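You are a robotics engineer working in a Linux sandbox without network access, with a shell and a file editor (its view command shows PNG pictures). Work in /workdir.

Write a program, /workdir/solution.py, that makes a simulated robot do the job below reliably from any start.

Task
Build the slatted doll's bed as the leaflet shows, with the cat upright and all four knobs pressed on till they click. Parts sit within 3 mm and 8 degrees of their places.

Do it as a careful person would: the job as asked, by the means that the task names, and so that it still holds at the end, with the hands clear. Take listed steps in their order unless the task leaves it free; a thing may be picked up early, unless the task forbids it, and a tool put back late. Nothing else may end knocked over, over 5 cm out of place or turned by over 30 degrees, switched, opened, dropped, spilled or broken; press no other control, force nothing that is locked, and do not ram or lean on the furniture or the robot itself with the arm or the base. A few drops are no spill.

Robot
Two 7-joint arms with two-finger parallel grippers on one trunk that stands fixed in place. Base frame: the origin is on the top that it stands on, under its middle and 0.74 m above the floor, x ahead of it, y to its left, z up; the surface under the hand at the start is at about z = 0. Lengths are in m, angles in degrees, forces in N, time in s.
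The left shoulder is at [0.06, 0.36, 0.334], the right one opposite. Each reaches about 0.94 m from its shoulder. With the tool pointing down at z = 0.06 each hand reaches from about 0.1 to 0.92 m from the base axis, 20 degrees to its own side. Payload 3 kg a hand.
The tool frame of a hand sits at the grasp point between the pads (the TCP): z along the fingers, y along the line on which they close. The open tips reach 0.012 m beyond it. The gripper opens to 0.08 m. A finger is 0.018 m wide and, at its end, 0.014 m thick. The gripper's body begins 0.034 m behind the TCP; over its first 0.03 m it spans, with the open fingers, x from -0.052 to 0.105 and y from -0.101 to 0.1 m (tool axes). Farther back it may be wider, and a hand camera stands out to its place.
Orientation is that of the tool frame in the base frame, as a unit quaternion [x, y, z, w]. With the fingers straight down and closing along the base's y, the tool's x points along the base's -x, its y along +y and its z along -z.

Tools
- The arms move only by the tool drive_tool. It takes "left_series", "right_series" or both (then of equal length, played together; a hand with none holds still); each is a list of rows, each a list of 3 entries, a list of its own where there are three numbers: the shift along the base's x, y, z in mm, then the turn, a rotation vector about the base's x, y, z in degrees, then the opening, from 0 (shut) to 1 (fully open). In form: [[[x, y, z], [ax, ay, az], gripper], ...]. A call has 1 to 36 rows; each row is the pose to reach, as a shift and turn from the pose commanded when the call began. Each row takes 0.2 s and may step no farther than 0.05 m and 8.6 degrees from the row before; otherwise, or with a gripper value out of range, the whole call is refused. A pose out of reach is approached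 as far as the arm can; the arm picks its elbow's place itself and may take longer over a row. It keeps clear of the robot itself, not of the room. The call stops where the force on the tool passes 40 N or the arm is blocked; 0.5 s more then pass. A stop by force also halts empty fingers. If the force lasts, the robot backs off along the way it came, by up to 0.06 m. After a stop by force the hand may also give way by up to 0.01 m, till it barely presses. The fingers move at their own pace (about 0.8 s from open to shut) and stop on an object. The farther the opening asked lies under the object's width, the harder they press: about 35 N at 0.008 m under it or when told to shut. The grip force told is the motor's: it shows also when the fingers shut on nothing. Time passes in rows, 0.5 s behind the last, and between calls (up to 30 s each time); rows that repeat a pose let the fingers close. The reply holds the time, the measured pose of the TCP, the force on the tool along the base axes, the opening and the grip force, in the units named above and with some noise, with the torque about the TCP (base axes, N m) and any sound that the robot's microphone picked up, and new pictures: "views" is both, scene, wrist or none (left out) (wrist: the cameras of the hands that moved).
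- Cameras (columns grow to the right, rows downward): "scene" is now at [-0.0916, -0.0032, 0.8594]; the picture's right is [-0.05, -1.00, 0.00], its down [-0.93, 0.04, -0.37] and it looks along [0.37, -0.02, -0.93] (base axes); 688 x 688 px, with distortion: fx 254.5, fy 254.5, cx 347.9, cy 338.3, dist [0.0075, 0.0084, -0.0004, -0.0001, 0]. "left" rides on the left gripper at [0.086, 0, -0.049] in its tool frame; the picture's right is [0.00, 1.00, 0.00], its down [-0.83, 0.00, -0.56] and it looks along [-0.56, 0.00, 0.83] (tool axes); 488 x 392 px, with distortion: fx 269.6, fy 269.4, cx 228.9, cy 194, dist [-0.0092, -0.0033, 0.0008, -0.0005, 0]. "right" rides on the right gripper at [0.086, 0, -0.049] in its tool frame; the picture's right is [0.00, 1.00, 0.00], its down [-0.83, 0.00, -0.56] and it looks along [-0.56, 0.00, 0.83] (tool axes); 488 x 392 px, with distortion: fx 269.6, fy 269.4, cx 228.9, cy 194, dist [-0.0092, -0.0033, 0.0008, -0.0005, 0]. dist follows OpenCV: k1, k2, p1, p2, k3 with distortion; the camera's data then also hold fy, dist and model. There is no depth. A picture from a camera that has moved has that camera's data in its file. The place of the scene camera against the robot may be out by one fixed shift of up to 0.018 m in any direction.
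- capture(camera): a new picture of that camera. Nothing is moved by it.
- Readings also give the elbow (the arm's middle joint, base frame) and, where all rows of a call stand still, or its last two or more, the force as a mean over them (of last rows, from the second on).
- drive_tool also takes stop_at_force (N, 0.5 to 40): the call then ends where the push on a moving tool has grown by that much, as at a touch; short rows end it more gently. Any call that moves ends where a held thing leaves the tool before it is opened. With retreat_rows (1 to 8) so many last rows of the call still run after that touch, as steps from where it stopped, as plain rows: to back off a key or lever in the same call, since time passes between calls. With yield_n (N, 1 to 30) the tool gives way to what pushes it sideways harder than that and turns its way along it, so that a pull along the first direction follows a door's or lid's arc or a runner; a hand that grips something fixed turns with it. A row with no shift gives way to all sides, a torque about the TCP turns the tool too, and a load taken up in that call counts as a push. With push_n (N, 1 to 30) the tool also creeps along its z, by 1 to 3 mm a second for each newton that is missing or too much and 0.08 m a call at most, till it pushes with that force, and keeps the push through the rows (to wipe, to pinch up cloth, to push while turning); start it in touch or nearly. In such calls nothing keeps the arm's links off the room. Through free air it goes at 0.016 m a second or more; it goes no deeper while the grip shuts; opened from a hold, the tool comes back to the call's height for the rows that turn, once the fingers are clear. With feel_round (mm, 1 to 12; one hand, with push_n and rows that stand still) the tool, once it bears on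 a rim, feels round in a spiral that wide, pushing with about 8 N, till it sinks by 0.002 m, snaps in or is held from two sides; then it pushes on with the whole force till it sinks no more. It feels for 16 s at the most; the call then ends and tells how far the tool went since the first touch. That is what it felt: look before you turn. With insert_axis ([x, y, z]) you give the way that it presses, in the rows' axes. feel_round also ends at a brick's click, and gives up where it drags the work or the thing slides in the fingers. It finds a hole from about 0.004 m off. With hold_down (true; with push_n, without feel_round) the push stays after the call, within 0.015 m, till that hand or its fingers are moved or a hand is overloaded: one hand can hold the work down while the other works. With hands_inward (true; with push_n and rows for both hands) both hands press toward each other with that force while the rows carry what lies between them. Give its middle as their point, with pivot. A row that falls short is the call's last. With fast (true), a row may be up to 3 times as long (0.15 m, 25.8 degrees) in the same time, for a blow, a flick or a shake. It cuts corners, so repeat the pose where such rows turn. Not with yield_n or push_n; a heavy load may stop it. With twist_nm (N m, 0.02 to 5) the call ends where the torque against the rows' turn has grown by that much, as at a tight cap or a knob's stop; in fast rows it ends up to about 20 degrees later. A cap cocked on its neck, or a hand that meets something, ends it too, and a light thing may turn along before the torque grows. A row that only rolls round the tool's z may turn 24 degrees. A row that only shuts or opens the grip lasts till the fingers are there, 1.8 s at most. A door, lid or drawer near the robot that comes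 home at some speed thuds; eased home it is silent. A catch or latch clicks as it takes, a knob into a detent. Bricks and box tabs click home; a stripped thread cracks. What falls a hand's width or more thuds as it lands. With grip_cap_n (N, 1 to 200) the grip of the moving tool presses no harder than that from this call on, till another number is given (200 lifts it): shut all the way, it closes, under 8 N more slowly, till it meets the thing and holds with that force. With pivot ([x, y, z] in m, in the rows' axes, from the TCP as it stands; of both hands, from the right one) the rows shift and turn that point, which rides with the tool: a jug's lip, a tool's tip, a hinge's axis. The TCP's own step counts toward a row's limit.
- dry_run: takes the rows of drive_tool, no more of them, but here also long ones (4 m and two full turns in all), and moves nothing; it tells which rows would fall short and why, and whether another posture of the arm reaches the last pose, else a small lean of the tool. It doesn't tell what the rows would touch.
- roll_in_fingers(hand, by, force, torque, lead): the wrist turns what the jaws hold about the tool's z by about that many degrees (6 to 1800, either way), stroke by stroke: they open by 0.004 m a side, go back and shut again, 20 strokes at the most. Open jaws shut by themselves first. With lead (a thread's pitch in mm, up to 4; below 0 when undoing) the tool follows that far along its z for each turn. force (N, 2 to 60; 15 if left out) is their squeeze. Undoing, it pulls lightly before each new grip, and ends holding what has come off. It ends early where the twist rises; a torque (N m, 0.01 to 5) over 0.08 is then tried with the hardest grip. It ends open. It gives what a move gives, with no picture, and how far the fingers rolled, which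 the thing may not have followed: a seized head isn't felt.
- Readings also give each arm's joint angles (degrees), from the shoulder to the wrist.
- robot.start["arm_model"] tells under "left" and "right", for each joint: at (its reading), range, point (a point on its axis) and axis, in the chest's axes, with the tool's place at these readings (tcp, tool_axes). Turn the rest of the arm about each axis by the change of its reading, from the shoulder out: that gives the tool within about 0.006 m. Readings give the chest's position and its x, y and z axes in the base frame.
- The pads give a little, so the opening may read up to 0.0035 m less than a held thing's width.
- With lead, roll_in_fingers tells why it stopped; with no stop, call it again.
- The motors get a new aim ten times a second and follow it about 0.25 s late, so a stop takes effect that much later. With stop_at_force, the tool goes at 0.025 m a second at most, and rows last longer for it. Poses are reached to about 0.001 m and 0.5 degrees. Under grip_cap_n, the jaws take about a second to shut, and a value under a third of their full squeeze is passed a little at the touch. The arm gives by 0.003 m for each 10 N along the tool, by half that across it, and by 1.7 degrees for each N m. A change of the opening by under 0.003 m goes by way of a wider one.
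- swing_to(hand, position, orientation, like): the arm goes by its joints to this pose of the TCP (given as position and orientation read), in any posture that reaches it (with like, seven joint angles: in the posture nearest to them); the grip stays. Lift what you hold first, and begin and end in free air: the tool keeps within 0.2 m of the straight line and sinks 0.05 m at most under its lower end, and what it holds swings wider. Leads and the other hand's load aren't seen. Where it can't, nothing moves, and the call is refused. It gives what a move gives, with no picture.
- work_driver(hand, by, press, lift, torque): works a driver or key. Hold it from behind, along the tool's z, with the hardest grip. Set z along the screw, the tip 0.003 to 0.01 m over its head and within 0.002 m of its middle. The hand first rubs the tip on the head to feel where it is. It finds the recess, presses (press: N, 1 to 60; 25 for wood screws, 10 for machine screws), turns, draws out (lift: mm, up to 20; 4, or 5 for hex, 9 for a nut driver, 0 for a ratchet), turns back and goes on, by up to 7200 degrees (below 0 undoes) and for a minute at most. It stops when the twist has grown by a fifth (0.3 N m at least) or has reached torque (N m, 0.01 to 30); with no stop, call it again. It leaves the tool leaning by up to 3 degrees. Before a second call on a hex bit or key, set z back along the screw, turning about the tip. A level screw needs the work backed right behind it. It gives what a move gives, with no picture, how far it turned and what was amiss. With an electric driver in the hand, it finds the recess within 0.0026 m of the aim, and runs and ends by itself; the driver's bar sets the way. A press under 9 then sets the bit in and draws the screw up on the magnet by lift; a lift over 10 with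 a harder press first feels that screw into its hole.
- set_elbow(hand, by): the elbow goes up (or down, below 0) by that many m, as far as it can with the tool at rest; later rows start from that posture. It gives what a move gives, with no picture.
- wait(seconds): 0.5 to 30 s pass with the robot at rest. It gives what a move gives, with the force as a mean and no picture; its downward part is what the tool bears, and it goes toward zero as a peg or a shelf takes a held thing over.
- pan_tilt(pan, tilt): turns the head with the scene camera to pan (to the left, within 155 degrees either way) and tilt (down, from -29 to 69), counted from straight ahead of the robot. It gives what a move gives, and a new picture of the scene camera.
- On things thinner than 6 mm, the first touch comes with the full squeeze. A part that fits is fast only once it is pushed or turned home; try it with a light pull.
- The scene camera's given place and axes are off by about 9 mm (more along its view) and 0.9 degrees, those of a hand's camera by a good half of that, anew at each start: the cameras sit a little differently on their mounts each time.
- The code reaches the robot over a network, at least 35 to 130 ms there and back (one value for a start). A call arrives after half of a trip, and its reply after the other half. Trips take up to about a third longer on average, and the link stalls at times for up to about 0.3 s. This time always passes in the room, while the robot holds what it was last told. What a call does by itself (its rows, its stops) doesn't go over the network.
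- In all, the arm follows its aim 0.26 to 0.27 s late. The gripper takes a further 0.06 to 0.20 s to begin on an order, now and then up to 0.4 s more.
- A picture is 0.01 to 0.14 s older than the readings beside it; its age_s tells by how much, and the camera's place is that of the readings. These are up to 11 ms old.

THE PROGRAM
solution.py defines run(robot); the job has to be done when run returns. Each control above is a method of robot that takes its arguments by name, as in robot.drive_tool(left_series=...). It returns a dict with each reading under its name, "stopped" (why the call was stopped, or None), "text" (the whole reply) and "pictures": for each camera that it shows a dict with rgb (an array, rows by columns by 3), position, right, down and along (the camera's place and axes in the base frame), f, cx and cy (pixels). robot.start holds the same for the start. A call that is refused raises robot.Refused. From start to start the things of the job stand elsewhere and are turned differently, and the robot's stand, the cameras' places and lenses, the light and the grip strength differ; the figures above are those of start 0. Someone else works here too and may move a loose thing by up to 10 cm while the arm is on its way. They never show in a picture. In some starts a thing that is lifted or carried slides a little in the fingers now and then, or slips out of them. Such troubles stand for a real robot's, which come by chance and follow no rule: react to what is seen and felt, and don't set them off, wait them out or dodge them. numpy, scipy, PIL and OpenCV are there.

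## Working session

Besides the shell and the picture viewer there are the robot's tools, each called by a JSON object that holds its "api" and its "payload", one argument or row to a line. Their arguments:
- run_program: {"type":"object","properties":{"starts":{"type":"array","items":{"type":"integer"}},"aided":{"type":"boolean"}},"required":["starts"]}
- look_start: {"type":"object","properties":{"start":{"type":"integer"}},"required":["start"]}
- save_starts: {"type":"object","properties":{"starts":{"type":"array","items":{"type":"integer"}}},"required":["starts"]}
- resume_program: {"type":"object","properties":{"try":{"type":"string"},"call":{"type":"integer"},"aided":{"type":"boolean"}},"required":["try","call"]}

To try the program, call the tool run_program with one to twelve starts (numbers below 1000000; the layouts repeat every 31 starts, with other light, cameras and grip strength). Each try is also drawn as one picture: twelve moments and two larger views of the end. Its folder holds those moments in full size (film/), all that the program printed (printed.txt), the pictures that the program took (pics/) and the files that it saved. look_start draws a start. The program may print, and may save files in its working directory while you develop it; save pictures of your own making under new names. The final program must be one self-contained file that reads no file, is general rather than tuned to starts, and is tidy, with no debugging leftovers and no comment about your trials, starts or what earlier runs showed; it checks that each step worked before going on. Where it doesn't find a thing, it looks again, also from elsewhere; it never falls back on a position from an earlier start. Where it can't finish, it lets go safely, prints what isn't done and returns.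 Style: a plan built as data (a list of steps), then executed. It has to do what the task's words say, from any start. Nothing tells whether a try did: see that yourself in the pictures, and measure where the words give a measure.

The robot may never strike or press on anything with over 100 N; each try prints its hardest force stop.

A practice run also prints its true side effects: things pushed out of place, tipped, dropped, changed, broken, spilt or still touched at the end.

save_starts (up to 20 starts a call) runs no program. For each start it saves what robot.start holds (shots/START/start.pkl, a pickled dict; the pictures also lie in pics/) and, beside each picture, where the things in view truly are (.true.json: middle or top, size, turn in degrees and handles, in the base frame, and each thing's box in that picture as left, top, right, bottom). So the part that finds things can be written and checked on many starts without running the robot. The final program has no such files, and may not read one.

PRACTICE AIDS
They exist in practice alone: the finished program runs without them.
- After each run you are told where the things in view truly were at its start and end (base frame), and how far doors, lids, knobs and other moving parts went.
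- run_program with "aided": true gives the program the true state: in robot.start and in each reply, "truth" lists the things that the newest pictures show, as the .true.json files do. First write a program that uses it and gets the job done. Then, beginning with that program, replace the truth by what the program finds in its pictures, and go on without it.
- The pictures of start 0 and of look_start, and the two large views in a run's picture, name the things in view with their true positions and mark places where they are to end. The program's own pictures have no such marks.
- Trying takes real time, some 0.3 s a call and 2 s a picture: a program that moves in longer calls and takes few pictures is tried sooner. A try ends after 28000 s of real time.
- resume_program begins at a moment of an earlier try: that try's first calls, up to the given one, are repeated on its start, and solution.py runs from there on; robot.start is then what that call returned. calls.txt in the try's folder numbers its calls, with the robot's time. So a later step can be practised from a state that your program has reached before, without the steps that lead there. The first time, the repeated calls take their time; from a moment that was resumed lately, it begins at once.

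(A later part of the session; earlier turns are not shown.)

```bash
cd /workdir && cat src/f_reach.py src/g_rig.py src/j_bench.py src/k_grasp.py
```

```text
# ---------------------------------------------------------------- where an arm can be, and its ways

PARKED = np.array([-55.0, -35, 0, 125, 0, 90, -45])
ARM_MARGIN, BODY_MARGIN, TRAVEL_MARGIN = 0.012, 0.012, 0.015


def elbow_room(hand, tools):
    """How much nearer to the other shoulder the wrist could be, before the robot refuses to go there."""
    wrists = tools[..., :3, 3] - WRIST_TO_TOOL[2] * tools[..., :3, 2]
    return np.linalg.norm(wrists - SHOULDER[OTHER[hand]], axis=-1) - 0.29


def parked_boxes(hand):
    return arm_boxes(hand, PARKED) + hand_boxes(0.08).moved(tool_pose(hand, PARKED))


class Arm:
    """One arm among obstacles, with the jaws at some opening and perhaps a load (boxes in the tool's axes)."""

    def __init__(self, hand, things, other_arm, opening=0.08, load=Boxes()):
        self.hand, self.things, self.opening, self.load = hand, things + TABLE, opening, load
        self.foreign = MAST + PEDESTAL.moved(shift(*SHOULDER[OTHER[hand]][:2])) + other_arm
        self.body = self.foreign + PEDESTAL.moved(shift(*SHOULDER[hand][:2]))

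    def hand_room(self, tools):
        """For tool poses, the least room from the hand and its load to the things and to the robot's body."""
        tools = np.reshape(tools, (-1, 4, 4))
        boxes = (hand_boxes(self.opening) + self.load).moved(tools)
        return tuple(gaps(boxes, others).reshape(len(tools), -1).min(1) for others in (self.things, self.body))

    def links_room(self, joints):
        """For rows of joint angles, the least room that the links have beyond their margins."""
        poses = link_poses(self.hand, joints)
        rooms, around, palm = [elbow_room(self.hand, poses[:, 6])], self.things.grown(ARM_MARGIN), PALM + WRIST
        for k, link in LINKS.items():
            others = around + (self.foreign if k < 4 else self.body).grown(BODY_MARGIN)
            rooms.append(gaps(link.moved(poses[:, k]), others, 0.001).reshape(-1, len(link)).min(1))
        for k in (0, 2):
            own = palm.moved(np.linalg.inv(poses[:, k]) @ poses[:, 6])
            rooms.append(gaps(own, LINKS[k].grown(BODY_MARGIN), 0.001).reshape(-1, len(palm)).min(1))
        return np.min(rooms, 0)

    def posture(self, tool, near=None, limit=12.0):
        """The easiest free posture for a tool pose and its strain; with near, one that is also close to that."""
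        rows = postures(self.hand, tool, 3.0)
        costs = strain(rows) + (0 if near is None else (((rows - near) / 25) ** 2).sum(1))
        order = np.argsort(costs)[:(costs < limit).sum()]
        for some in (order[:1], order[1:40:3]):
            free = some[self.links_room(rows[some]) > 0] if len(some) else some
            if len(free):
                return rows[free[0]], float(costs[free[0]])
        return None, np.inf

    def column(self, tool, joints, rise):
        """Postures along a straight shift of the tool, 3 cm apart at most, or None where the arm can't follow."""
        rows = [joints]
        count = int(np.ceil(np.linalg.norm(rise) / 0.03))
        for k in range(1, count + 1):
            rows.append(self.posture(shift(*np.multiply(rise, k / count)) @ tool, rows[-1], 14.0)[0])
            if rows[-1] is None or np.abs(rows[-1] - rows[-2]).max() > 25:
                return None
        return rows

    def clear(self, start, end):
        """Whether the even turn of all joints from one posture to another is free. Where an end has less room than
        the margins ask for, the room has to grow on the way from there."""
        rows = np.linspace(start, end, int(np.abs(end - start) @ [0.8, 0.8, 0.5, 0.5, 0.3, 0.3, 0.15] / 1.2) + 3)
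        tools = link_poses(self.hand, rows)[:, 6]
        gone = np.append(0, np.linalg.norm(np.diff(tools[:, :3, 3], axis=0), axis=1).cumsum())

        def enough(room):
            return (room >= np.minimum(0, np.minimum(room[0] + gone / 10, room[-1] + (gone[-1] - gone) / 10) - 0.002)).all()

        things, body = self.hand_room(tools)
        return enough(things - TRAVEL_MARGIN) and enough(body - BODY_MARGIN) and enough(self.links_room(rows))

    def is_free(self, joints):
        things, body = self.hand_room(tool_pose(self.hand, joints))
        return min(things[0] - TRAVEL_MARGIN, body[0] - BODY_MARGIN, self.links_room(joints)[0]) > 0

    def ladder(self, joints):
        """Postures that take the tool up from a posture in steps, as far as the arm gets."""
        rungs, tool = [joints], tool_pose(self.hand, joints)
        outward = unit((tool[:3, 3] - SHOULDER[self.hand]) * [1, 1, 0])
        while tool[2, 3] < 0.42 and len(rungs) < 9:
            for aside, up in ((0, 0.06), (0.04, 0.06), (-0.04, 0.06), (0.05, 0.02), (-0.05, 0.02)):
                higher = shift(*(outward * aside + [0, 0, up])) @ tool
                rung = self.posture(higher, rungs[-1], 45.0)[0]
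                if rung is not None and self.clear(rungs[-1], rung):
                    rungs, tool = rungs + [rung], higher
                    break
            else:
                break
        return rungs

    def way(self, start, end, random, roundabout=False):
        """Postures to swing through, from the one after start to end; None if no free way is found."""
        if not roundabout and self.clear(start, end):
            return [end]
        up, down = self.ladder(start), self.ladder(end)
        pairs = sorted(itertools.product(range(len(up)), range(len(down))), key=lambda p: sum(p) + max(p))
        for i, j in pairs[1:] * (not roundabout):
            if self.clear(up[i], down[j]):
                return self.straightened(up[:i + 1] + down[j::-1])
        for attempt in range(150):
            i, j = random.integers(len(up)), random.integers(len(down))
            via = up[i] + random.uniform() * (down[j] - up[i])
            via += random.uniform(0, 0.7) * (np.array([via[0], -15, 0, 105, 0, 70, via[6]]) - via)
            via = np.clip(via + random.normal(size=7) * (8 + attempt / 6), JOINT_LOW + 10, JOINT_HIGH - 10)
            if self.is_free(via) and self.clear(up[i], via) and self.clear(via, down[j]):
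                return self.straightened(up[:i + 1] + [via]) + self.straightened([via] + down[j::-1])
        return None

    def straightened(self, rows):
        out, i = [], 0
        while i < len(rows) - 1:
            i = next(j for j in range(len(rows) - 1, i, -1) if j == i + 1 or self.clear(rows[i], rows[j]))
            out.append(rows[i])
        return out


def camera_pose(target, distance, azimuth, lean):
    """The tool pose from which its camera looks at a point: toward the azimuth, leaning from straight down."""
    camera = shift(*target) @ turn("z", azimuth) @ turn("y", -lean) @ DOWN @ turn("z", 90) @ shift(z=-distance)
    return camera @ inverse(MOUNT)


# ---------------------------------------------------------------- driving the robot

class Dropped(Trouble):
    """What a hand held has left it."""


class Refusal(Trouble):
    """The robot would not carry out a call."""


class Rig:
    """The robot's calls, with the last readings and what each hand holds."""

    def __init__(self, robot):
        self.robot, self.reading = robot, robot.start
        self.jaws = {hand: min(self.width(hand), 0.08) for hand in HANDS}
        self.holding = dict.fromkeys(HANDS)
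        self.cameras = {hand: Camera() for hand in HANDS}

    def tool(self, hand):
        return pose(self.reading[f"{hand}_position"], Rotation.from_quat(self.reading[f"{hand}_orientation"]).as_matrix())

    def joints(self, hand):
        return np.array(self.reading[f"{hand}_joint angles"], float)

    def width(self, hand):
        return float(self.reading[f"{hand}_grip_width"])

    def boxes(self, hand):
        return arm_boxes(hand, self.joints(hand)) + hand_boxes(self.width(hand)).moved(self.tool(hand))

    def heard(self, sound):
        return any(line.startswith("heard") and sound in line for line in self.reading["text"].splitlines())

    def call(self, name, **arguments):
        try:
            self.reading = getattr(self.robot, name)(**arguments)
        except self.robot.Refused as refusal:
            raise Refusal(f"{name} was refused: {refusal}") from None
        for hand, width in self.holding.items():
            if width is not None and self.width(hand) < width - max(0.003, 0.25 * width):
                self.holding[hand] = None
                raise Dropped(hand)
        return self.reading["stopped"]

    def view(self, hand):
        body = MAST + PEDESTALS + self.boxes(OTHER[hand]) + finger_boxes(self.width(hand)).moved(self.tool(hand))
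        return View(self.robot.capture(camera=hand)["pictures"][hand], self.cameras[hand], self.tool(hand), body)

    def swing_to(self, hand, tool, like):
        stopped = self.call("swing_to", hand=hand, position=tool[:3, 3].tolist(),
                            orientation=Rotation.from_matrix(tool[:3, :3]).as_quat().tolist(), like=like.tolist())
        if stopped or apart(self.tool(hand), tool)[0] > 0.006:
            raise Trouble(f"the {hand} arm did not get there ({stopped})")

    def swing(self, hand, joints, tool=None, splits=2):
        """Turns all joints evenly, in pieces short enough for the tool to go nearly straight."""
        start = self.joints(hand)
        points = link_poses(hand, np.linspace(start, joints, 9))[:, 6, :3, 3]
        bow = np.linalg.norm(points - np.linspace(points[0], points[-1], 9), axis=1).max()
        if bow < 0.12 and points[:, 2].min() > min(points[0, 2], points[-1, 2]) - 0.03:
            try:
                return self.swing_to(hand, tool_pose(hand, joints) if tool is None else tool, joints)
            except Refusal:
                if not splits:
                    raise
                splits -= 1
        self.swing(hand, (start + joints) / 2, None, splits)
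        self.swing(hand, joints, tool, splits)

    def place_tool(self, hand, tool):
        """Goes to a pose close by: by a swing, which ends more exactly, or else by rows."""
        try:
            self.swing_to(hand, tool, self.joints(hand))
        except Refusal:
            step, spin = difference(self.tool(hand), tool)
            count = int(max(np.linalg.norm(step) / 0.01, np.linalg.norm(spin) / 4)) + 1
            shares = np.minimum(np.arange(1, count + 2) / count, 1)
            self.rows(hand, np.outer(shares, step), np.outer(shares, spin))

    def rows(self, hand, shifts, turns=None, **options):
        """Plays shifts (m) and turns (degrees) from the pose at hand; tells why they were stopped, if they were."""
        turns = np.zeros((len(shifts), 3)) if turns is None else turns
        rows = [[(np.asarray(step) / MM).tolist(), np.asarray(spin, float).tolist(), self.jaws[hand] / 0.08]
                for step, spin in zip(shifts, turns)]
        return self.call("drive_tool", **{f"{hand}_series": rows}, **options)

    def slide(self, hand, offset, pace=0.012, **options):
        """Goes straight by an offset, at a pace in m per row."""
        count = int(np.clip(np.ceil(np.linalg.norm(offset) / pace), 1, 35))
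        return self.rows(hand, np.outer(np.minimum(np.arange(1, count + 2) / count, 1), offset), **options)

    def set_jaws(self, hand, opening):
        self.jaws[hand] = float(np.clip(opening, 0, 0.08))
        if opening > 0:
            self.holding[hand] = None
        self.rows(hand, np.zeros((1, 3)))


# ---------------------------------------------------------------- what is known of the work top

KIT = {PANEL: 1, TALL_POST: 2, SLAT: 4, HEAD_RAIL: 1, LATH: 5, FOOT_RAIL: 1, SHORT_POST: 2, CAP: 2, BALL: 2}


class Thing:
    def __init__(self, kind, at):
        self.kind, self.at, self.is_free = kind, at, False

    @property
    def boxes(self):
        return self.kind.shape.boxes.moved(self.at)

    @property
    def middle(self):
        return apply(self.at, self.kind.shape.middle)


class Bench:
    """The frame with the parts built into it (posed in its axes), the loose parts, and all else on the table."""

    def __init__(self):
        self.frame, self.holder, self.leaflets = None, None, []
        self.built, self.loose, self.clutter, self.bounds = [], [], Boxes(), Boxes()

    def known(self, *left_out):
        def boxes(things):
            return joined(thing.boxes for thing in things if thing and thing not in left_out)

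        standing = boxes([self.frame, self.holder] + self.leaflets + self.loose)
        return standing + boxes(self.built).moved(self.frame.at) if self.frame else standing

    def obstacles(self, *left_out):
        return self.known(*left_out) + self.clutter + self.bounds

    def parts(self, kind):
        return [part for part in self.loose if part.kind is kind]

    def open_seats(self, step):
        return [seat for seat in step.seats if all(part.at is not seat for part in self.built)]

    def lacking(self, kind):
        return KIT[kind] - sum(part.kind is kind for part in self.built + self.loose)

    def find_holder(self, views):
        """The holder is taken the way round in which its sockets hold the most."""
        def filled(at):
            return sum(paint_share(views, kind, at @ socket, Boxes())[0] for kind in SOCKETS for socket in SOCKETS[kind])

        guesses = sum(proposals(views, HOLDER, HOLDER.rests[0], WHOLE_TABLE, self.known(), 3), [])
        if guesses:
            at = max(guesses, key=filled)
            content = joined(kind.shape.boxes.moved(at @ socket) for kind in SOCKETS for socket in SOCKETS[kind])
            at, score = follow(views, HOLDER, at, self.known() + content, 0.012, 5.0)
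            print('holder', round(score, 2), round(filled(at), 1)) if VERBOSE else 0  #DEV
            self.holder = Thing(HOLDER, at) if score > 0.3 else None

    def find_in_holder(self, views):
        expected = [Thing(kind, self.holder.at @ socket) for kind in SOCKETS for socket in SOCKETS[kind]]
        for part in expected:
            others = self.known() + joined(other.boxes for other in expected if other is not part)
            if self.lacking(part.kind) and all(np.linalg.norm(part.middle - o.middle) > 0.02 for o in self.loose):
                at, score = follow(views, part.kind, part.at, others, 0.003, 5.0)
                print(part.kind.name, round(score, 2), (at - part.at)[:2, 3] * 1e3) if VERBOSE else 0  #DEV
                if score > LIKELY:
                    self.loose.append(Thing(part.kind, at))

    def find_loose(self, views, kind, region=WHOLE_TABLE):
        """Adds the parts of a kind that are lacking, as far as the pictures show them."""
        if self.lacking(kind):
            found = find(views, kind, self.known(), region, self.lacking(kind))
            print(kind.name, [(round(float(s), 2), round(a[2, 2])) for s, a in found]) if VERBOSE else 0  #DEV
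            self.loose += [Thing(kind, at) for _, at in found]

    def missing(self, view, blockers=Boxes()):
        """The loose parts that a picture ought to show and doesn't."""
        shares = [paint_share([view], part.kind, part.at, self.known(part) + blockers) for part in self.loose]
        return [part for part, (painted, shown) in zip(self.loose, shares) if shown > 0.7 and painted < 0.25]

    def update(self, views, region):
        """Brings up to date whatever these pictures show, and looks in a region for the parts that are lacking."""
        for thing in [self.frame, self.holder] + self.loose:
            others = self.known(thing)
            if thing and paint_share(views, thing.kind, thing.at, others)[1] > 0.7:
                at, score = follow(views, thing.kind, thing.at, others, 0.004, 3.0)
                if score > LIKELY:
                    thing.at = at
                elif thing in self.loose:
                    self.loose.remove(thing)
                else:
                    self.find_again(views, thing, region)
        for kind in KIT:
            self.find_loose(views, kind, region)
        self.clutter = self.clutter[gaps(self.clutter, joined(part.boxes for part in self.loose)) > 0]

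    def find_again(self, views, thing, region):
        """Finds the frame or the holder after it was moved, taking it that it wasn't turned end for end."""
        others = joined(other.boxes for other in self.leaflets + self.loose)
        for _, at in find(views, thing.kind, others, region, least=0.3):
            thing.at = at if (at[:2, 0] @ thing.at[:2, 0]) > 0 else at @ turn("z", 180)
            if thing is self.holder:
                self.find_in_holder(views)

    def take_stock(self, views):
        self.leaflets = [Thing(LEAFLET, at) for at in find_leaflets(views)]
        self.find_holder(views)
        if self.holder:
            self.find_in_holder(views)
        for kind in KIT:
            self.find_loose(views, kind)
        parts = joined(part.boxes for part in self.loose + [self.frame])
        self.leaflets = [leaflet for leaflet in self.leaflets if gaps(leaflet.boxes, parts).min() > -0.01]
        self.clutter = find_clutter(views, self.known())


# ---------------------------------------------------------------- choosing grips

HOLDS = {LATH: ((0, 0), (0, 2)), SLAT: ((0, 0), (0, 1)), PANEL: ((0, 0), (0, 2)), TALL_POST: ((1, 0),),
         SHORT_POST: ((1, 0),), HEAD_RAIL: ((0, 0), (0, 2)), FOOT_RAIL: ((0, 0), (0, 2)), BALL: ((1, 0),), CAP: ((0, 0),)}
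ROUND_CONTACT = {BALL: box((-13, -2, 19), (13, 2, 23)), CAP: box((-12, -2, 0), (12, 2, 14.2))}
STEEPEST_LEAN = 66.0
FINGER_GAPS = (0.008, 0.005, 0.003, 0.0017)


class Grips:
    """Ways to hold a part: the tool's poses in its axes, the widths between the pads, and how poor each hold is."""

    def __init__(self, tools, widths, costs):
        self.tools, self.widths, self.costs = np.reshape(tools, (-1, 4, 4)), np.atleast_1d(widths), np.atleast_1d(costs)

    def __getitem__(self, index):
        return Grips(self.tools[index], self.widths[index], self.costs[index])


def face_grips(kind, piece, axis):
    """The grips that close on one piece of a part along one of its axes."""
    contact = ROUND_CONTACT.get(kind, kind.shape.boxes[piece])
    middle, half, plane = contact.where[0, :3, 3], contact.half[0], [k for k in range(3) if k != axis]
    lines = []
    for k in range(3):
        step = np.clip(half[k] / 6, 0.0015, 0.008)
        count = int((half[k] + 0.006) / step) if k in plane else 0
        lines.append(np.arange(-count, count + 1) * step)
    spots = np.stack(np.meshgrid(*lines), -1).reshape(-1, 3)
    closing, first = np.eye(3)[axis], -np.eye(3)[plane[1]]
    tools, overlaps, offsets = [], [], []
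    for spin in axes_about(axis, np.radians(np.arange(0, 360, 15))):
        axes = spin @ np.array([np.cross(closing, first), closing, first]).T
        pad = (PAD - PAD_MIDDLE) @ axes.T
        touch = np.clip((half[plane] - np.abs(spots[:, None, plane] + pad[:, plane])) / MM + 0.5, 0, 1).prod(2)
        tools += [pose(middle + spot - axes @ PAD_MIDDLE, axes) for spot in spots]
        overlaps.append(touch.sum(1))
        offsets.append(np.linalg.norm(touch @ pad, axis=1) / np.maximum(touch.sum(1), 1))
    tools, overlap, offset = np.array(tools), np.concatenate(overlaps), np.concatenate(offsets)
    share = overlap / overlap.max()
    keep = share > 0.42
    keep[keep] = gaps(PALM.moved(tools[keep]), kind.shape.boxes, 0.004).reshape(-1, len(PALM)).min(1) > 0.002
    aside = np.linalg.norm((tools[:, :3, 3] + tools[:, :3, :3] @ PAD_MIDDLE)[:, :2], axis=1)
    costs = 5 * (1 - share) ** 2 + (offset / 0.008) ** 2 + aside / 0.01 + 2.0 * (axis != 0)
    return Grips(tools[keep], np.full(keep.sum(), 2 * half[axis]), costs[keep])


@functools.cache
def grips_of(kind):
    faces = [face_grips(kind, piece, axis) for piece, axis in HOLDS[kind]]
    return Grips(*(np.concatenate([getattr(face, name) for face in faces]) for name in ("tools", "widths", "costs")))


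class Stance:
    """How an arm meets a part at a pose: the grip, the opening of the jaws, and its postures there and above."""

    def __init__(self, hand, at, grip, width, opening, column, rise, cost):
        self.hand, self.at, self.grip, self.width, self.opening = hand, at, grip, width, opening
        self.column, self.rise, self.cost = column, rise, cost


class Site:
    """A pose at which one arm is to take up or set down a part, and what each grip costs there.

    The costs start as low guesses, one for each grip and each turn that leaves the part alike; they are made
    exact only for those that come into question.
    """

    def __init__(self, arm, kind, at, grips, least_rise, ease, banned=()):
        self.arm, self.kind, self.grips, self.least_rise, self.ease = arm, kind, grips, least_rise, ease
        self.turns = np.array([at @ turn("z", 360 * k / kind.alike) for k in range(kind.alike)])
        self.tools = self.turns @ grips.tools[:, None]
        self.top = apply(at, kind.shape.corners)[:, 2].max()
        self.costs = np.full(self.tools.shape[:2], np.inf)
        self.openings, self.stances = np.zeros(self.costs.shape), {}
        lean = np.degrees(np.arccos(np.clip(-self.tools[..., 2, 2], -1, 1)))
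        lowest = self.tools[..., 2, 3] + np.minimum(self.tools[..., 2, :3] @ [0.009, 0, 0.012],
                                                    self.tools[..., 2, :3] @ [-0.009, 0, 0.012])
        usable = (lean < STEEPEST_LEAN) & (np.abs(self.tools[..., 2, 1]) < 0.16) & (lowest > 0.0012)
        usable &= elbow_room(arm.hand, self.tools) > 0
        self.family = np.full(self.costs.shape, -1)
        keys = np.concatenate([self.tools[usable][:, :3, 1:3].reshape(-1, 6) * 20, self.tools[usable][:, :3, 3] / 0.06
                               - apply(at, kind.shape.middle) / 0.06], 1)
        self.family[usable] = np.unique(keys.round().astype(int), axis=0, return_inverse=True)[1].ravel()
        for k in range(self.family.max() + 1):
            members = self.family == k
            tool = self.tools[members][(grips.costs[:, None] + 0 * lean)[members].argmin()]
            if not any(distance < 0.05 and angle < 8 for distance, angle in (apart(tool, other) for other in banned)):
                effort = strain(postures(arm.hand, tool, 6.0)).min(initial=np.inf)
                self.costs[members] = effort + (lean[members] / 25) ** 2

    def rises(self, tools):
        return np.maximum(self.least_rise, self.top + 0.03 - tools[..., 2, 3])

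    def check_room(self, cells):
        """Finds the widest opening that is free on the way down, for several grips at once."""
        tools, widths = self.tools[cells], self.grips.widths[cells[0]]
        sweep = np.repeat(tools[:, None], 4, 1)
        sweep[..., 2, 3] += self.rises(tools)[:, None] * [0, 0.2, 0.55, 1]
        around = self.arm.things[self.arm.things.where[:, 2, 3] > -0.1]

        def room(boxes, others, poses=sweep):
            return gaps(boxes.moved(poses), others, 0.013).reshape(len(poses), -1).min(1)

        free = np.minimum(room(PALM + WRIST.grown(0.005), self.arm.things) - 0.002,
                          room(PALM + WRIST, self.arm.body) - BODY_MARGIN + 0.004)
        best = np.full(len(tools), -1.0)
        for gap, width in itertools.product(FINGER_GAPS, np.unique(widths)):
            some = (widths == width) & (free > 0) & (best < min(gap, self.ease)) & (width + 2 * gap <= 0.08)
            if some.any():
                fingers = finger_boxes(width + 2 * gap)
                least = np.minimum(np.minimum(room(fingers, around + self.arm.body, sweep[some]), gap), free[some])
                better = np.nonzero(some)[0][least > best[some]]
                self.openings[cells[0][better], cells[1][better]] = width + 2 * gap
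                best[some] = np.maximum(best[some], least)
        self.costs[cells] += np.where(best > 0.2 * self.ease, 4 * np.maximum(0, 1 - best / self.ease) ** 2, np.inf)

    def check_arm(self, cell):
        """Finds the arm's postures for one grip; where it has none, grips that are much the same go as well."""
        tool, rise = self.tools[cell], float(self.rises(self.tools[cell]))
        joints = self.arm.posture(tool)[0]
        column = None if joints is None else self.arm.column(tool, joints, (0, 0, rise))
        if column is None:
            self.costs[self.family == self.family[cell]] = np.inf
        else:
            self.stances[cell] = Stance(self.arm.hand, self.turns[cell[1]], self.grips.tools[cell[0]],
                                        self.grips.widths[cell[0]], self.openings[cell], column, rise, self.costs[cell])


def best_stances(sites, limit=30.0, extra=0.0):
    """The cost of the best grip that serves at all these sites, and its stance at each; or no stances."""
    grips = sites[0].grips
    while True:
        totals = grips.costs + extra + sum(site.costs.min(1) for site in sites)
        order = np.argsort(totals)[:min(40, (totals < limit).sum())]
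        if not len(order):
            return np.inf, None
        cells = [(int(order[0]), int(site.costs[order[0]].argmin())) for site in sites]
        rough = next((site for site, cell in zip(sites, cells) if not site.openings[cell]), None)
        unsure = next(((site, cell) for site, cell in zip(sites, cells) if cell not in site.stances), None)
        if rough:
            turns = rough.costs[order].argmin(1)
            new = rough.openings[order, turns] == 0
            rough.check_room((order[new], turns[new]))
        elif unsure:
            unsure[0].check_arm(unsure[1])
        else:
            return float(totals[order[0]]), [site.stances[cell] for site, cell in zip(sites, cells)]
```

```bash
cd /workdir && cat src/l_eyes.py src/m_route.py src/n_build.py src/z_plan.py tmp/r1.py tmp/g1.py tmp/g3.py
```

```text
# ---------------------------------------------------------------- moving about and looking

SURVEY = {"left": ((0.37, 0.1, 0, 15), (0.37, 0.4, 0, 15), (0.37, 0.7, 0, 15),
                   (0.28, 0.85, 180, 22), (0.28, 0.55, 180, 22), (0.28, 0.25, 180, 22)),
          "right": ((0.37, -0.5, 0, 15), (0.37, -0.2, 0, 15),
                    (0.28, -0.05, 180, 22), (0.28, -0.35, 180, 22), (0.28, -0.62, 180, 22))}
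UNSEEN = box((-400, -2000, 0), (1200, 2000, 150)) + box((500, -2000, 0), (1200, 2000, 290))


class Mover:
    """Takes the arms about among what is known, one at a time, and looks at things."""

    def __init__(self, robot):
        self.rig, self.bench = Rig(robot), Bench()
        self.held, self.random = dict.fromkeys(HANDS), np.random.default_rng(0)
        self.bench.clutter = UNSEEN

    def load(self, hand):
        return self.held[hand].boxes if self.held[hand] else Boxes()

    def arm(self, hand):
        other = OTHER[hand]
        return Arm(hand, self.bench.obstacles(), self.rig.boxes(other) + self.load(other).moved(self.rig.tool(other)),
                   self.rig.width(hand), self.load(hand))

    def lone_arm(self, hand):
        """The arm as it will stand once the other is parked."""
        return Arm(hand, self.bench.obstacles(), parked_boxes(OTHER[hand]), self.rig.width(hand), self.load(hand))

    def is_parked(self, hand):
        return np.abs(self.rig.joints(hand) - PARKED).max() < 8

    def travel(self, hand, joints, tool=None):
        """Swings to a posture on a free way; where the robot refuses one way, on another."""
        for attempt in range(4):
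            way = self.arm(hand).way(self.rig.joints(hand), joints, self.random, attempt > 0)
            if way is None:
                break
            try:
                for posture in way[:-1]:
                    self.rig.swing(hand, posture)
                return self.rig.swing(hand, joints, tool)
            except Refusal:
                note(" refused", end="")  #DEV
                continue
        raise Trouble(f"there is no free way for the {hand} arm")

    def park(self, hand):
        if not self.is_parked(hand):
            self.travel(hand, PARKED)

    def look(self, hand, target, distance, azimuths, lean=15.0):
        """A picture of a point from about such a place, or from the next best that the arm gets to; or None."""
        arm, options = self.lone_arm(hand), []
        for azimuth, turned, leaned, farther in itertools.product(
                np.atleast_1d(azimuths), (0, 25, -25, 50, -50), (0, 12, -12, 25, -25), (0, 0.05, 0.11)):
            tool = camera_pose(target, distance + farther, azimuth + turned, lean + leaned)
            options.append((abs(turned) / 15 + abs(leaned) / 10 + farther / 0.03, tool))
        costs, tools = (np.array(values) for values in zip(*options))
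        free = np.minimum(*arm.hand_room(tools)) > 0.018
        blockers = arm.body + self.bench.known()[gaps(self.bench.known(), Boxes(shift(*target), (0, 0, 0))) > 0.004]
        ranked = []
        for cost, tool in sorted(zip(costs[free], tools[free]), key=lambda item: item[0]):
            if len(ranked) >= 4 and cost > sorted(item[0] for item in ranked)[1]:
                break
            joints, effort = arm.posture(tool, limit=7.0)
            if joints is not None and not hidden(np.array([target]), (tool @ MOUNT)[:3, 3], blockers)[0]:
                ranked.append((cost + effort + np.abs(joints - self.rig.joints(hand)).max() / 90, joints))
        for _, joints in sorted(ranked, key=lambda item: item[0])[:4]:
            try:
                self.park(OTHER[hand])
                self.travel(hand, joints)
                return self.rig.view(hand)
            except Dropped:
                raise
            except Trouble as trouble:
                note("  look:", trouble)  #DEV
                continue
        return None

    def survey(self):
        """Looks the whole table over, calibrates both cameras on the frame, and takes stock of the parts."""
        rig, bench = self.rig, self.bench
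        for hand in HANDS:
            rig.slide(hand, (0, 0, max(0.001, 0.37 - rig.tool(hand)[2, 3])), 0.04)
        views = [self.look(hand, (x, y, 0), 0.42 / np.cos(np.radians(lean)), azimuth, lean)
                 for hand in HANDS for x, y, azimuth, lean in SURVEY[hand]]
        views = [view for view in views if view]
        found = find(views, FRAME, Boxes(), least=0.2)
        if not found:
            raise Trouble("the frame is nowhere to be seen")
        frame = calibrate(views, found[0][1], Boxes())[0]
        middle = apply(frame, (0, 0, FRAME_TOP * MM))
        close = [self.look(hand, middle, distance, azimuth, lean) for hand in HANDS[::-1]
                 for azimuth, distance, lean in ((0, 0.25, 12), (90, 0.21, 28), (180, 0.25, 12), (270, 0.21, 28))]
        views += [view for view in close if view]
        frame = calibrate(views, frame, Boxes())[0]
        frame = max((track_frame(views[-6:], at, Boxes()) for at in (frame, frame @ turn("z", 180))),
                    key=lambda found: found[1])[0]
        frame, agreement = calibrate(views, frame, Boxes())
        note("calibrated", round(agreement, 2), sum(view is not None for view in close), rig.reading["t"])  #DEV
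        bench.frame = Thing(FRAME, frame)
        bench.take_stock(views)

    def review(self, hand, point, distance=0.3):
        """Looks at the surroundings of a point from opposite sides, and brings what is known of them up to date."""
        point, views = np.array([point[0], point[1], 0.0]), []
        for eye in (hand, OTHER[hand]):
            for azimuth in (0, 180, 90, 270):
                if len(views) < 2:
                    views += filter(None, [self.look(eye, point, distance, azimuth)])
        if views:
            self.bench.update(views, point[:2] + np.array([[-1], [1]]) * 0.9 * distance)


# ---------------------------------------------------------------- which part goes where next, and by which hand

HOVER = 0.014
AT_REST, IN_SEAT = 0.004, 0.0015
COST_LIMIT = 36.0


class Move:
    """A part's way in one hand: from a stance at it to a stance at a seat, or at a resting place on the table."""

    def __init__(self, cost, part, source, target, seat=None):
        self.cost, self.part, self.source, self.target, self.seat = cost, part, source, target, seat


def cost_of(move):
    return move.cost if move else COST_LIMIT + 20


class Router:
    """Plans moves on the bench as it is at one moment, each for one arm while the other is parked."""

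    def __init__(self, bench, banned):
        self.bench, self.banned, self.sites = bench, banned, {}

    def after(self, steps, *kept):
        """The router for the bench as it will be once these steps are done, but for some parts kept loose."""
        bench, kinds = copy.copy(self.bench), [step.kind for step in steps]
        bench.built = bench.built + [Thing(step.kind, seat) for step in steps for seat in self.bench.open_seats(step)]
        bench.loose = [part for part in bench.loose if part.kind not in kinds or part in kept]
        return Router(bench, self.banned)

    def site(self, key, hand, kind, at, rise, ease, left_out, grips):
        if (key, hand, grips) not in self.sites:
            arm = Arm(hand, self.bench.obstacles(*left_out), parked_boxes(OTHER[hand]))
            self.sites[key, hand, grips] = Site(arm, kind, at, grips or grips_of(kind), rise, ease, self.banned[hand])
        return self.sites[key, hand, grips]

    def at_rest(self, hand, part, *left_out, grips=None):
        return self.site(part, hand, part.kind, part.at, 0.04, AT_REST, (part,) + left_out, grips)

    def at_seat(self, hand, step, seat, grips=None):
        there = [part for part in self.bench.built if part.at is seat]
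        return self.site(id(seat), hand, step.kind, self.bench.frame.at @ seat, step.depth + HOVER, IN_SEAT, there, grips)

    def can_take(self, part):
        return any(best_stances([self.at_rest(hand, part)], COST_LIMIT / 2)[1] for hand in HANDS)

    def straight(self, step, part, seats, *left_out):
        """The cheapest move that takes a part straight to one of these seats, or None."""
        best = None
        for hand, seat in itertools.product(HANDS, seats):
            cost, stances = best_stances([self.at_rest(hand, part, *left_out), self.at_seat(hand, step, seat)],
                                         min(COST_LIMIT, cost_of(best)))
            best = Move(cost, part, *stances, seat) if stances else best
        return best

    def resting_places(self, part, most=10):
        """Poses on the table that have much room round them and lie well for both arms, the best first."""
        kind, found = part.kind, []
        grid = np.array([shift(x, y) for x in np.arange(0.14, 0.58, 0.025) for y in np.arange(-0.6, 0.75, 0.025)])
        around = self.bench.obstacles(part) + MAST + PEDESTALS
        tall = around[around.where[:, 2, 3] + around.half[:, 2] > 0.035].grown(0.025)
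        for (number, rest), yaw in itertools.product(enumerate(kind.rests), range(0, 360, 45)):
            if yaw < 360 / kind.alike or abs(rest[2, 2]) < 0.9:
                poses = grid @ turn("z", yaw) @ shift(*-apply(rest, kind.shape.middle)[:2]) @ rest
                room = gaps(kind.shape.boxes.moved(poses), around + tall, 0.05).reshape(len(poses), -1).min(1)
                costs = np.linalg.norm(grid[:, :2, 3] - [0.36, 0], axis=1) - 10 * room + 0.25 * number
                found += list(zip(costs[room > 0.015], poses[room > 0.015]))
        kept = []
        for _, at in sorted(found, key=lambda item: item[0]):
            if all(distance > 0.1 or angle > 30 for distance, angle in (apart(at, other) for other in kept)):
                kept.append(at)
                if len(kept) == most * len(kind.rests):
                    break
        return [Thing(kind, at) for at in kept]

    def relay(self, step, part, later):
        """The cheapest move of a part to a resting place from which, by that later router, it gets to a seat."""
        hands = [hand for hand in HANDS if best_stances([self.at_rest(hand, part)], COST_LIMIT)[1]]
        moves = []
        for place in self.resting_places(part) if hands else ():
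            for hand in hands:
                cost, stances = best_stances([self.at_rest(hand, part), self.at_rest(hand, place, part)], COST_LIMIT)
                onward = stances and later.straight(step, place, self.bench.open_seats(step), part)
                moves += [Move(cost + onward.cost, part, *stances)] if onward else []
            if len(moves) >= 4:
                break
        return min(moves, key=cost_of, default=None)

    def rescue(self, steps):
        """A move that takes a part for a later one of these steps away from where the bed would shut it in."""
        for number, step in enumerate(steps):
            for part in self.bench.parts(step.kind) if number else ():
                if gaps(part.boxes, self.bench.frame.boxes, 0.2).min() < 0.13 and not part.is_free:
                    later = self.after(steps[:number])
                    part.is_free = later.can_take(part)
                    move = None if part.is_free else self.relay(step, part, later)
                    if move:
                        return move
        return None

    def next_move(self, step):
        """The next move for a step. Parts and seats that would be harder to get at later on come first."""
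        parts, seats, full = self.bench.parts(step.kind), self.bench.open_seats(step), self.after([step])
        moves = [move for move in (self.straight(step, part, seats) for part in parts) if move]
        if len(seats) > 1 and moves:
            part = min(moves, key=lambda move: 1.2 * move.cost - cost_of(full.straight(step, move.part, seats))).part
            moves = [move for move in (self.straight(step, part, [seat]) for seat in seats) if move]
            moves = [min(moves, key=lambda move: move.cost - 0.8 * min(
                [COST_LIMIT] + [best_stances([full.at_seat(hand, step, move.seat)])[0] for hand in HANDS]))]
        if not moves or moves[0].cost > COST_LIMIT / 2:
            for part in [move.part for move in moves] or parts:
                move = self.relay(step, part, self)
                moves += [Move(move.cost + 5, part, move.source, move.target)] if move else []
        return min(moves, key=cost_of, default=None)


# ---------------------------------------------------------------- taking parts up and building them in

ENTRY = 0.0025


class Misplaced(Trouble):
    """A thing is not where it was last seen."""

    def __init__(self, thing):
        super().__init__(f"the {thing.kind.name} is not where it was")
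        self.point = thing.middle


class Guesswork:
    """Where a hole may really lie, about the place where it is thought to be, given the tries that missed it."""

    def __init__(self):
        line = np.arange(-30, 31) * 0.1 * MM
        self.spots = np.stack(np.meshgrid(line, line, indexing="ij"), -1)
        self.odds = (1 + (self.spots ** 2).sum(-1) / (0.9 * MM) ** 2) ** -2.5

    def missed(self, spot):
        self.odds *= 1 - 0.9 * (np.linalg.norm(self.spots - spot, axis=-1) < 0.55 * MM)

    def best(self):
        odds = ndimage.gaussian_filter(self.odds, 3.5)
        return self.spots[np.unravel_index(odds.argmax(), odds.shape)]


class Builder(Mover):
    def __init__(self, robot):
        super().__init__(robot)
        self.banned, self.active = {hand: [] for hand in HANDS}, HANDS[0]
        self.router = Router(self.bench, self.banned)

    def choose(self, step):
        """The next move for a step; parts that would get shut in go first."""
        bench = self.bench
        moves = self.router.straight(step, bench.parts(step.kind), bench.open_seats(step))
        if not moves:
            raise Trouble("no hand can both take a part and reach its seat")
        return min(moves, key=lambda move: move.cost + self.is_parked(move.source.hand)
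                   + 120 * gaps(move.part.boxes, bench.frame.boxes, 0.1).min())

    def go_above(self, stance):
        self.park(OTHER[stance.hand])
        try:
            self.travel(stance.hand, stance.column[-1], shift(z=stance.rise) @ stance.at @ stance.grip)
        except Dropped:
            raise
        except Trouble:
            self.banned[stance.hand].append(stance.at @ stance.grip)
            raise

    def locate(self, view, part, at):
        at, score = follow([view], part.kind, at, self.bench.known(part), 0.005, 4.0)
        note(" seen %.2f" % score, (at - part.at)[:2, 3].round(4) / MM, end="")  #DEV
        for gone in [part] * (score < 0.33):
            self.bench.loose.remove(gone)
            raise Misplaced(gone)
        return at

    def take(self, part, stance):
        """Looks at a part from the side and from above, grips it and lifts it."""
        rig, hand, at = self.rig, stance.hand, stance.at
        closing = (at @ stance.grip)[:3, 1]
        across = unit(np.cross(closing, UP))
        if not 0 <= rig.jaws[hand] - stance.opening < 0.001:
            rig.set_jaws(hand, stance.opening)
        azimuth = np.degrees(np.arctan2(closing[1], closing[0]))
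        side = self.look(hand, part.middle, 0.11 + 0.7 * part.kind.shape.radius, (azimuth, azimuth + 180), 30.0)
        from_side = self.locate(side, part, at) if side else at
        self.go_above(stance)
        at = self.locate(rig.view(hand), part, from_side)
        slip = across @ (from_side - at)[:3, 3]
        at = shift(*across * slip) @ at if side and abs(slip) < 0.004 else at
        part.at, tool = at, at @ stance.grip
        rig.place_tool(hand, shift(z=stance.rise) @ tool)
        stopped = rig.slide(hand, tool[:3, 3] - rig.tool(hand)[:3, 3], 0.005, stop_at_force=8)
        if stopped or apart(rig.tool(hand), tool)[0] > 0.003:
            rig.slide(hand, (0, 0, tool[2, 3] + stance.rise - rig.tool(hand)[2, 3]))
            self.banned[hand].append(tool)
            raise Trouble(f"the hand did not get down to the part ({stopped})")
        rig.set_jaws(hand, 0)
        if not -0.0036 < rig.width(hand) - stance.width < 0.002:
            rig.set_jaws(hand, stance.opening)
            rig.slide(hand, (0, 0, stance.rise))
            raise Trouble("the fingers did not close on the part")
        rig.holding[hand] = rig.width(hand)
        self.bench.loose.remove(part)
        self.held[hand] = Thing(part.kind, squared(inverse(rig.tool(hand)) @ at, stance.grip))
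        rig.view(hand)  #DEV
        rig.slide(hand, (0, 0, stance.rise))

    def sight(self, hand):
        """Measures the held part and the frame in one picture."""
        bench, held, view = self.bench, self.held[hand], self.rig.view(hand)
        at, held_score = track_held(view, held.kind, view.tool @ held.at, bench.known())
        change = difference(held.at, inverse(view.tool) @ at)
        if held_score > 0.5 and max(np.abs(change[0]).max() / 0.0032, np.abs(change[1]).max() / 1.2) > 1:
            held.at = inverse(view.tool) @ at
        frame, score = track_frame([view], bench.frame.at, bench.known(bench.frame) + held.boxes.moved(view.tool))
        note(" | held %.2f" % held_score, (change[0] / MM).round(1), change[1].round(1), "frame %.2f" % score, ((frame - bench.frame.at)[:2, 3] / MM).round(1), round(apart(frame, bench.frame.at)[1], 2), end="")  #DEV
        if score < 0.55:
            raise Misplaced(bench.frame)
        bench.frame.at = frame

    def insert(self, hand, step, turned):
        """Lowers the held part into its seat, feeling for the way in where it lands beside it."""
        rig, held = self.rig, self.held[hand]
        for _ in range(3):
            self.sight(hand)
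            seat, hole = self.bench.frame.at @ turned, Guesswork()
            rig.place_tool(hand, shift(z=step.depth + ENTRY + 0.003) @ seat @ inverse(held.at))

            def off():
                return (rig.tool(hand) @ held.at - seat)[:3, 3]

            rig.slide(hand, np.array([0, 0, step.depth + ENTRY]) - off(), 0.002)
            for _ in range(5):
                aside, way = np.append(hole.best() - off()[:2], 0), off()[2] + 0.002
                rig.rows(hand, [aside - (0, 0, drop) for drop in np.linspace(0, way, min(36, int(way / MM) + 2))],
                         stop_at_force=5)
                note(" >", (off() / MM).round(1), end="")  #DEV
                if off()[2] < (0.006 if step.kind.alike == ROUND else 0.0012):
                    return
                hole.missed(off()[:2])
                rig.slide(hand, (0, 0, 0.003), 0.002)
            rig.slide(hand, (0, 0, step.depth + HOVER - off()[2]), 0.005)
        raise Trouble("the part would not go in")

    def press_on(self, hand):
        rig = self.rig
        z = rig.tool(hand)[2, 3]  #DEV
        stopped = rig.slide(hand, (0, 0, -0.016), 0.0007, stop_at_force=28)
        note(" press", round((rig.tool(hand)[2, 3] - z) / MM, 1), stopped, rig.reading[f"{hand}_ft_force"], [line for line in rig.reading["text"].splitlines() if "heard" in line], end="")  #DEV

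    def build(self, step):
        rig, bench = self.rig, self.bench
        hand = next((hand for hand in HANDS if self.held[hand]), None)
        if hand is None:
            move = self.choose(step)
            hand = self.active = move.source.hand
            note("\n" + step.kind.name, (move.seat[:2, 3] / MM).round(), hand[0], round(rig.reading["t"]), "c%.1f" % move.cost, end="")  #DEV
            self.take(move.part, move.source)
            target, seat = move.target, move.seat
        else:
            grips = Grips(inverse(self.held[hand].at), rig.width(hand), 0.0)
            options = [(*best_stances([site]), seat) for seat, site in self.router.at_seats(hand, step, bench.open_seats(step), grips)]
            _, stances, seat = min(options, key=lambda option: option[0])
            if not stances:
                raise Trouble("the part can't be brought to its seat")
            target = stances[0]
        turned = inverse(bench.frame.at) @ target.at
        self.go_above(target)
        self.insert(hand, step, turned)
        if step.kind.alike == ROUND:
            self.press_on(hand)
        rig.set_jaws(hand, target.opening)
        self.held[hand] = None
        top = apply(bench.frame.at @ turned, step.kind.shape.corners)[:, 2].max()
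        rig.slide(hand, (0, 0, top + 0.035 - rig.tool(hand)[2, 3]))
        view = rig.view(hand)
        at = bench.frame.at @ turned
        values, _, agreement = fit(lambda v: [(view, view.camera, step.kind.shape, shift(*v) @ at, bench.known())], [0.002] * 3, (4, 2.5, 1.5))
        note(" | check %.2f" % agreement, (values / MM).round(1), end="")  #DEV
        bench.built.append(Thing(step.kind, seat))

    def carry_out(self, step):
        """Builds a step's parts in, trying again after whatever goes wrong on the way."""
        failures = 0
        while self.bench.open_seats(step):
            try:
                self.build(step)
                failures = 0
                continue
            except Dropped:
                note("\n DROPPED", self.rig.reading["t"], self.rig.tool(self.active)[:3, 3].round(3), self.rig.reading["stopped"])  #DEV
                self.held[self.active] = None
                self.rig.set_jaws(self.active, 0.04)
                self.review(self.active, self.rig.tool(self.active)[:3, 3], 0.36)
            except Misplaced as trouble:
                note("\n", trouble)  #DEV
                self.review(self.active, trouble.point)
            except Trouble as trouble:
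                note("\n", trouble)  #DEV
            failures += 1
            if failures > 3:
                raise Trouble("it went wrong too often")


def squared(at, grip):
    """A part's pose in the tool's axes after the pads have centred it and turned it square to them."""
    closing = at[:3, :3] @ grip[:3, 1]
    pad = apply(at @ grip, PAD_MIDDLE)
    square = Rotation.align_vectors([(0, 1, 0)], [closing])[0].as_matrix()
    return shift(pad[0], 0, pad[2]) @ pose(axes=square) @ shift(*-pad) @ at


# ---------------------------------------------------------------- the plan

class Step:
    """A step of the leaflet: parts of one kind, their seats in the frame's axes (mm), and how far above its
    seat each first can touch."""

    def __init__(self, name, kind, xs, ys, z, depth):
        self.name, self.kind, self.depth = name, kind, depth * MM
        self.seats = [shift(x * MM, y * MM, z * MM) for x in xs for y in ys]


HEAD, FOOT, MIDDLE, SIDES = [-POST_X], [POST_X], [0], [-POST_Y, POST_Y]
PLAN = [
    Step("lay the laths in the frame", LATH, LATH_XS, MIDDLE, 44, 6),
    Step("stand the tall posts at the head", TALL_POST, HEAD, SIDES, 35, 15),
    Step("stand the slats between them", SLAT, HEAD, SLAT_YS, 34, 16),
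    Step("put the head rail on", HEAD_RAIL, HEAD, MIDDLE, 135, 26),
    Step("stand the short posts at the foot", SHORT_POST, FOOT, SIDES, 35, 15),
    Step("stand the cat panel between them", PANEL, FOOT, MIDDLE, 34, 16),
    Step("put the foot rail on", FOOT_RAIL, FOOT, MIDDLE, 95, 26),
    Step("press the ball knobs on at the head", BALL, HEAD, SIDES, 151.2, 10),
    Step("press the flat knobs on at the foot", CAP, FOOT, SIDES, 111.2, 10),
]


def run(robot):
    import pickle
    np.set_printoptions(suppress=True, linewidth=200)
    b = Builder(robot)
    b.survey()
    B = b.bench
    pickle.dump(dict(frame=B.frame.at, holder=B.holder.at, leaflets=[l.at for l in B.leaflets], loose=[(p.kind.name, p.at) for p in B.loose], clutter=(B.clutter.where, B.clutter.half)), open('stock.pkl', 'wb'))
    print({k.name: b.bench.lacking(k) for k in KIT if b.bench.lacking(k)})
    for step in PLAN:
        try:
            b.carry_out(step)
        except Trouble as e:
            print('TROUBLE', step.name, repr(e)); break
    print('t', b.rig.reading['t'])
import sys,glob,pickle,time
exec(''.join(open(f).read() for f in sorted(glob.glob('/workdir/src/[a-z]_*.py'))))
np.set_printoptions(precision=1,suppress=True,linewidth=170)
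K={k.name:k for k in KIT}
def bench(s):
    d=pickle.load(open(f'/workdir/tmp/stock/{s}.pkl','rb')); B=Bench(); B.frame=Thing(FRAME,d['frame']); B.holder=Thing(HOLDER,d['holder'])
    B.leaflets=[Thing(LEAFLET,a) for a in d['leaflets']]; B.loose=[Thing(K[n],a) for n,a in d['loose']]; B.clutter=Boxes(*d['clutter']); return B
def lean(st): return round(np.degrees(np.arccos(np.clip(-(st.at@st.grip)[2,2],-1,1))))
def router(s): return Router(bench(s),{h:[] for h in HANDS})
from g1 import *
def flip(st): return '!' if max(abs(q[4]) for q in st.column)>105 else ''
for s in map(int,sys.argv[1:]):
    B=bench(s); ban={h:[] for h in HANDS}; t=time.time(); line=''
    for k,step in enumerate(PLAN):
        line+=' |'; n=0
        while B.open_seats(step):
            R=Router(B,ban); m=R.rescue(PLAN[k:]); tag='S:'+m.part.kind.name[:4] if m else ''
            m=m or R.next_move(step); n+=1
            if m is None or n>12:
                ps=B.parts(step.kind); seats=B.open_seats(step)
                line+=' X(%s pick%d seat%d)'%(ps and ps[0].middle[:2].round(2).tolist(),any(R.can_take(p) for p in ps),any(best_stances([R.at_seat(h,step,x)])[1] is not None for h in HANDS for x in seats))
                if ps: B.loose.remove(ps[0])
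                B.built.append(Thing(step.kind,seats[0])); continue
            B.loose.remove(m.part)
            if m.seat is None: B.loose.append(Thing(m.part.kind,m.target.at)); tag=tag or 'R:'
            else: B.built.append(Thing(step.kind,m.seat))
            l=(lean(m.source),lean(m.target))
            line+=' %s%s%.0f'%(tag,m.source.hand[0],m.cost)+('/%d,%d'%l if max(l)>31 else '')+flip(m.source)+flip(m.target)
    print(s,line,'t',round(time.time()-t),flush=True)
```

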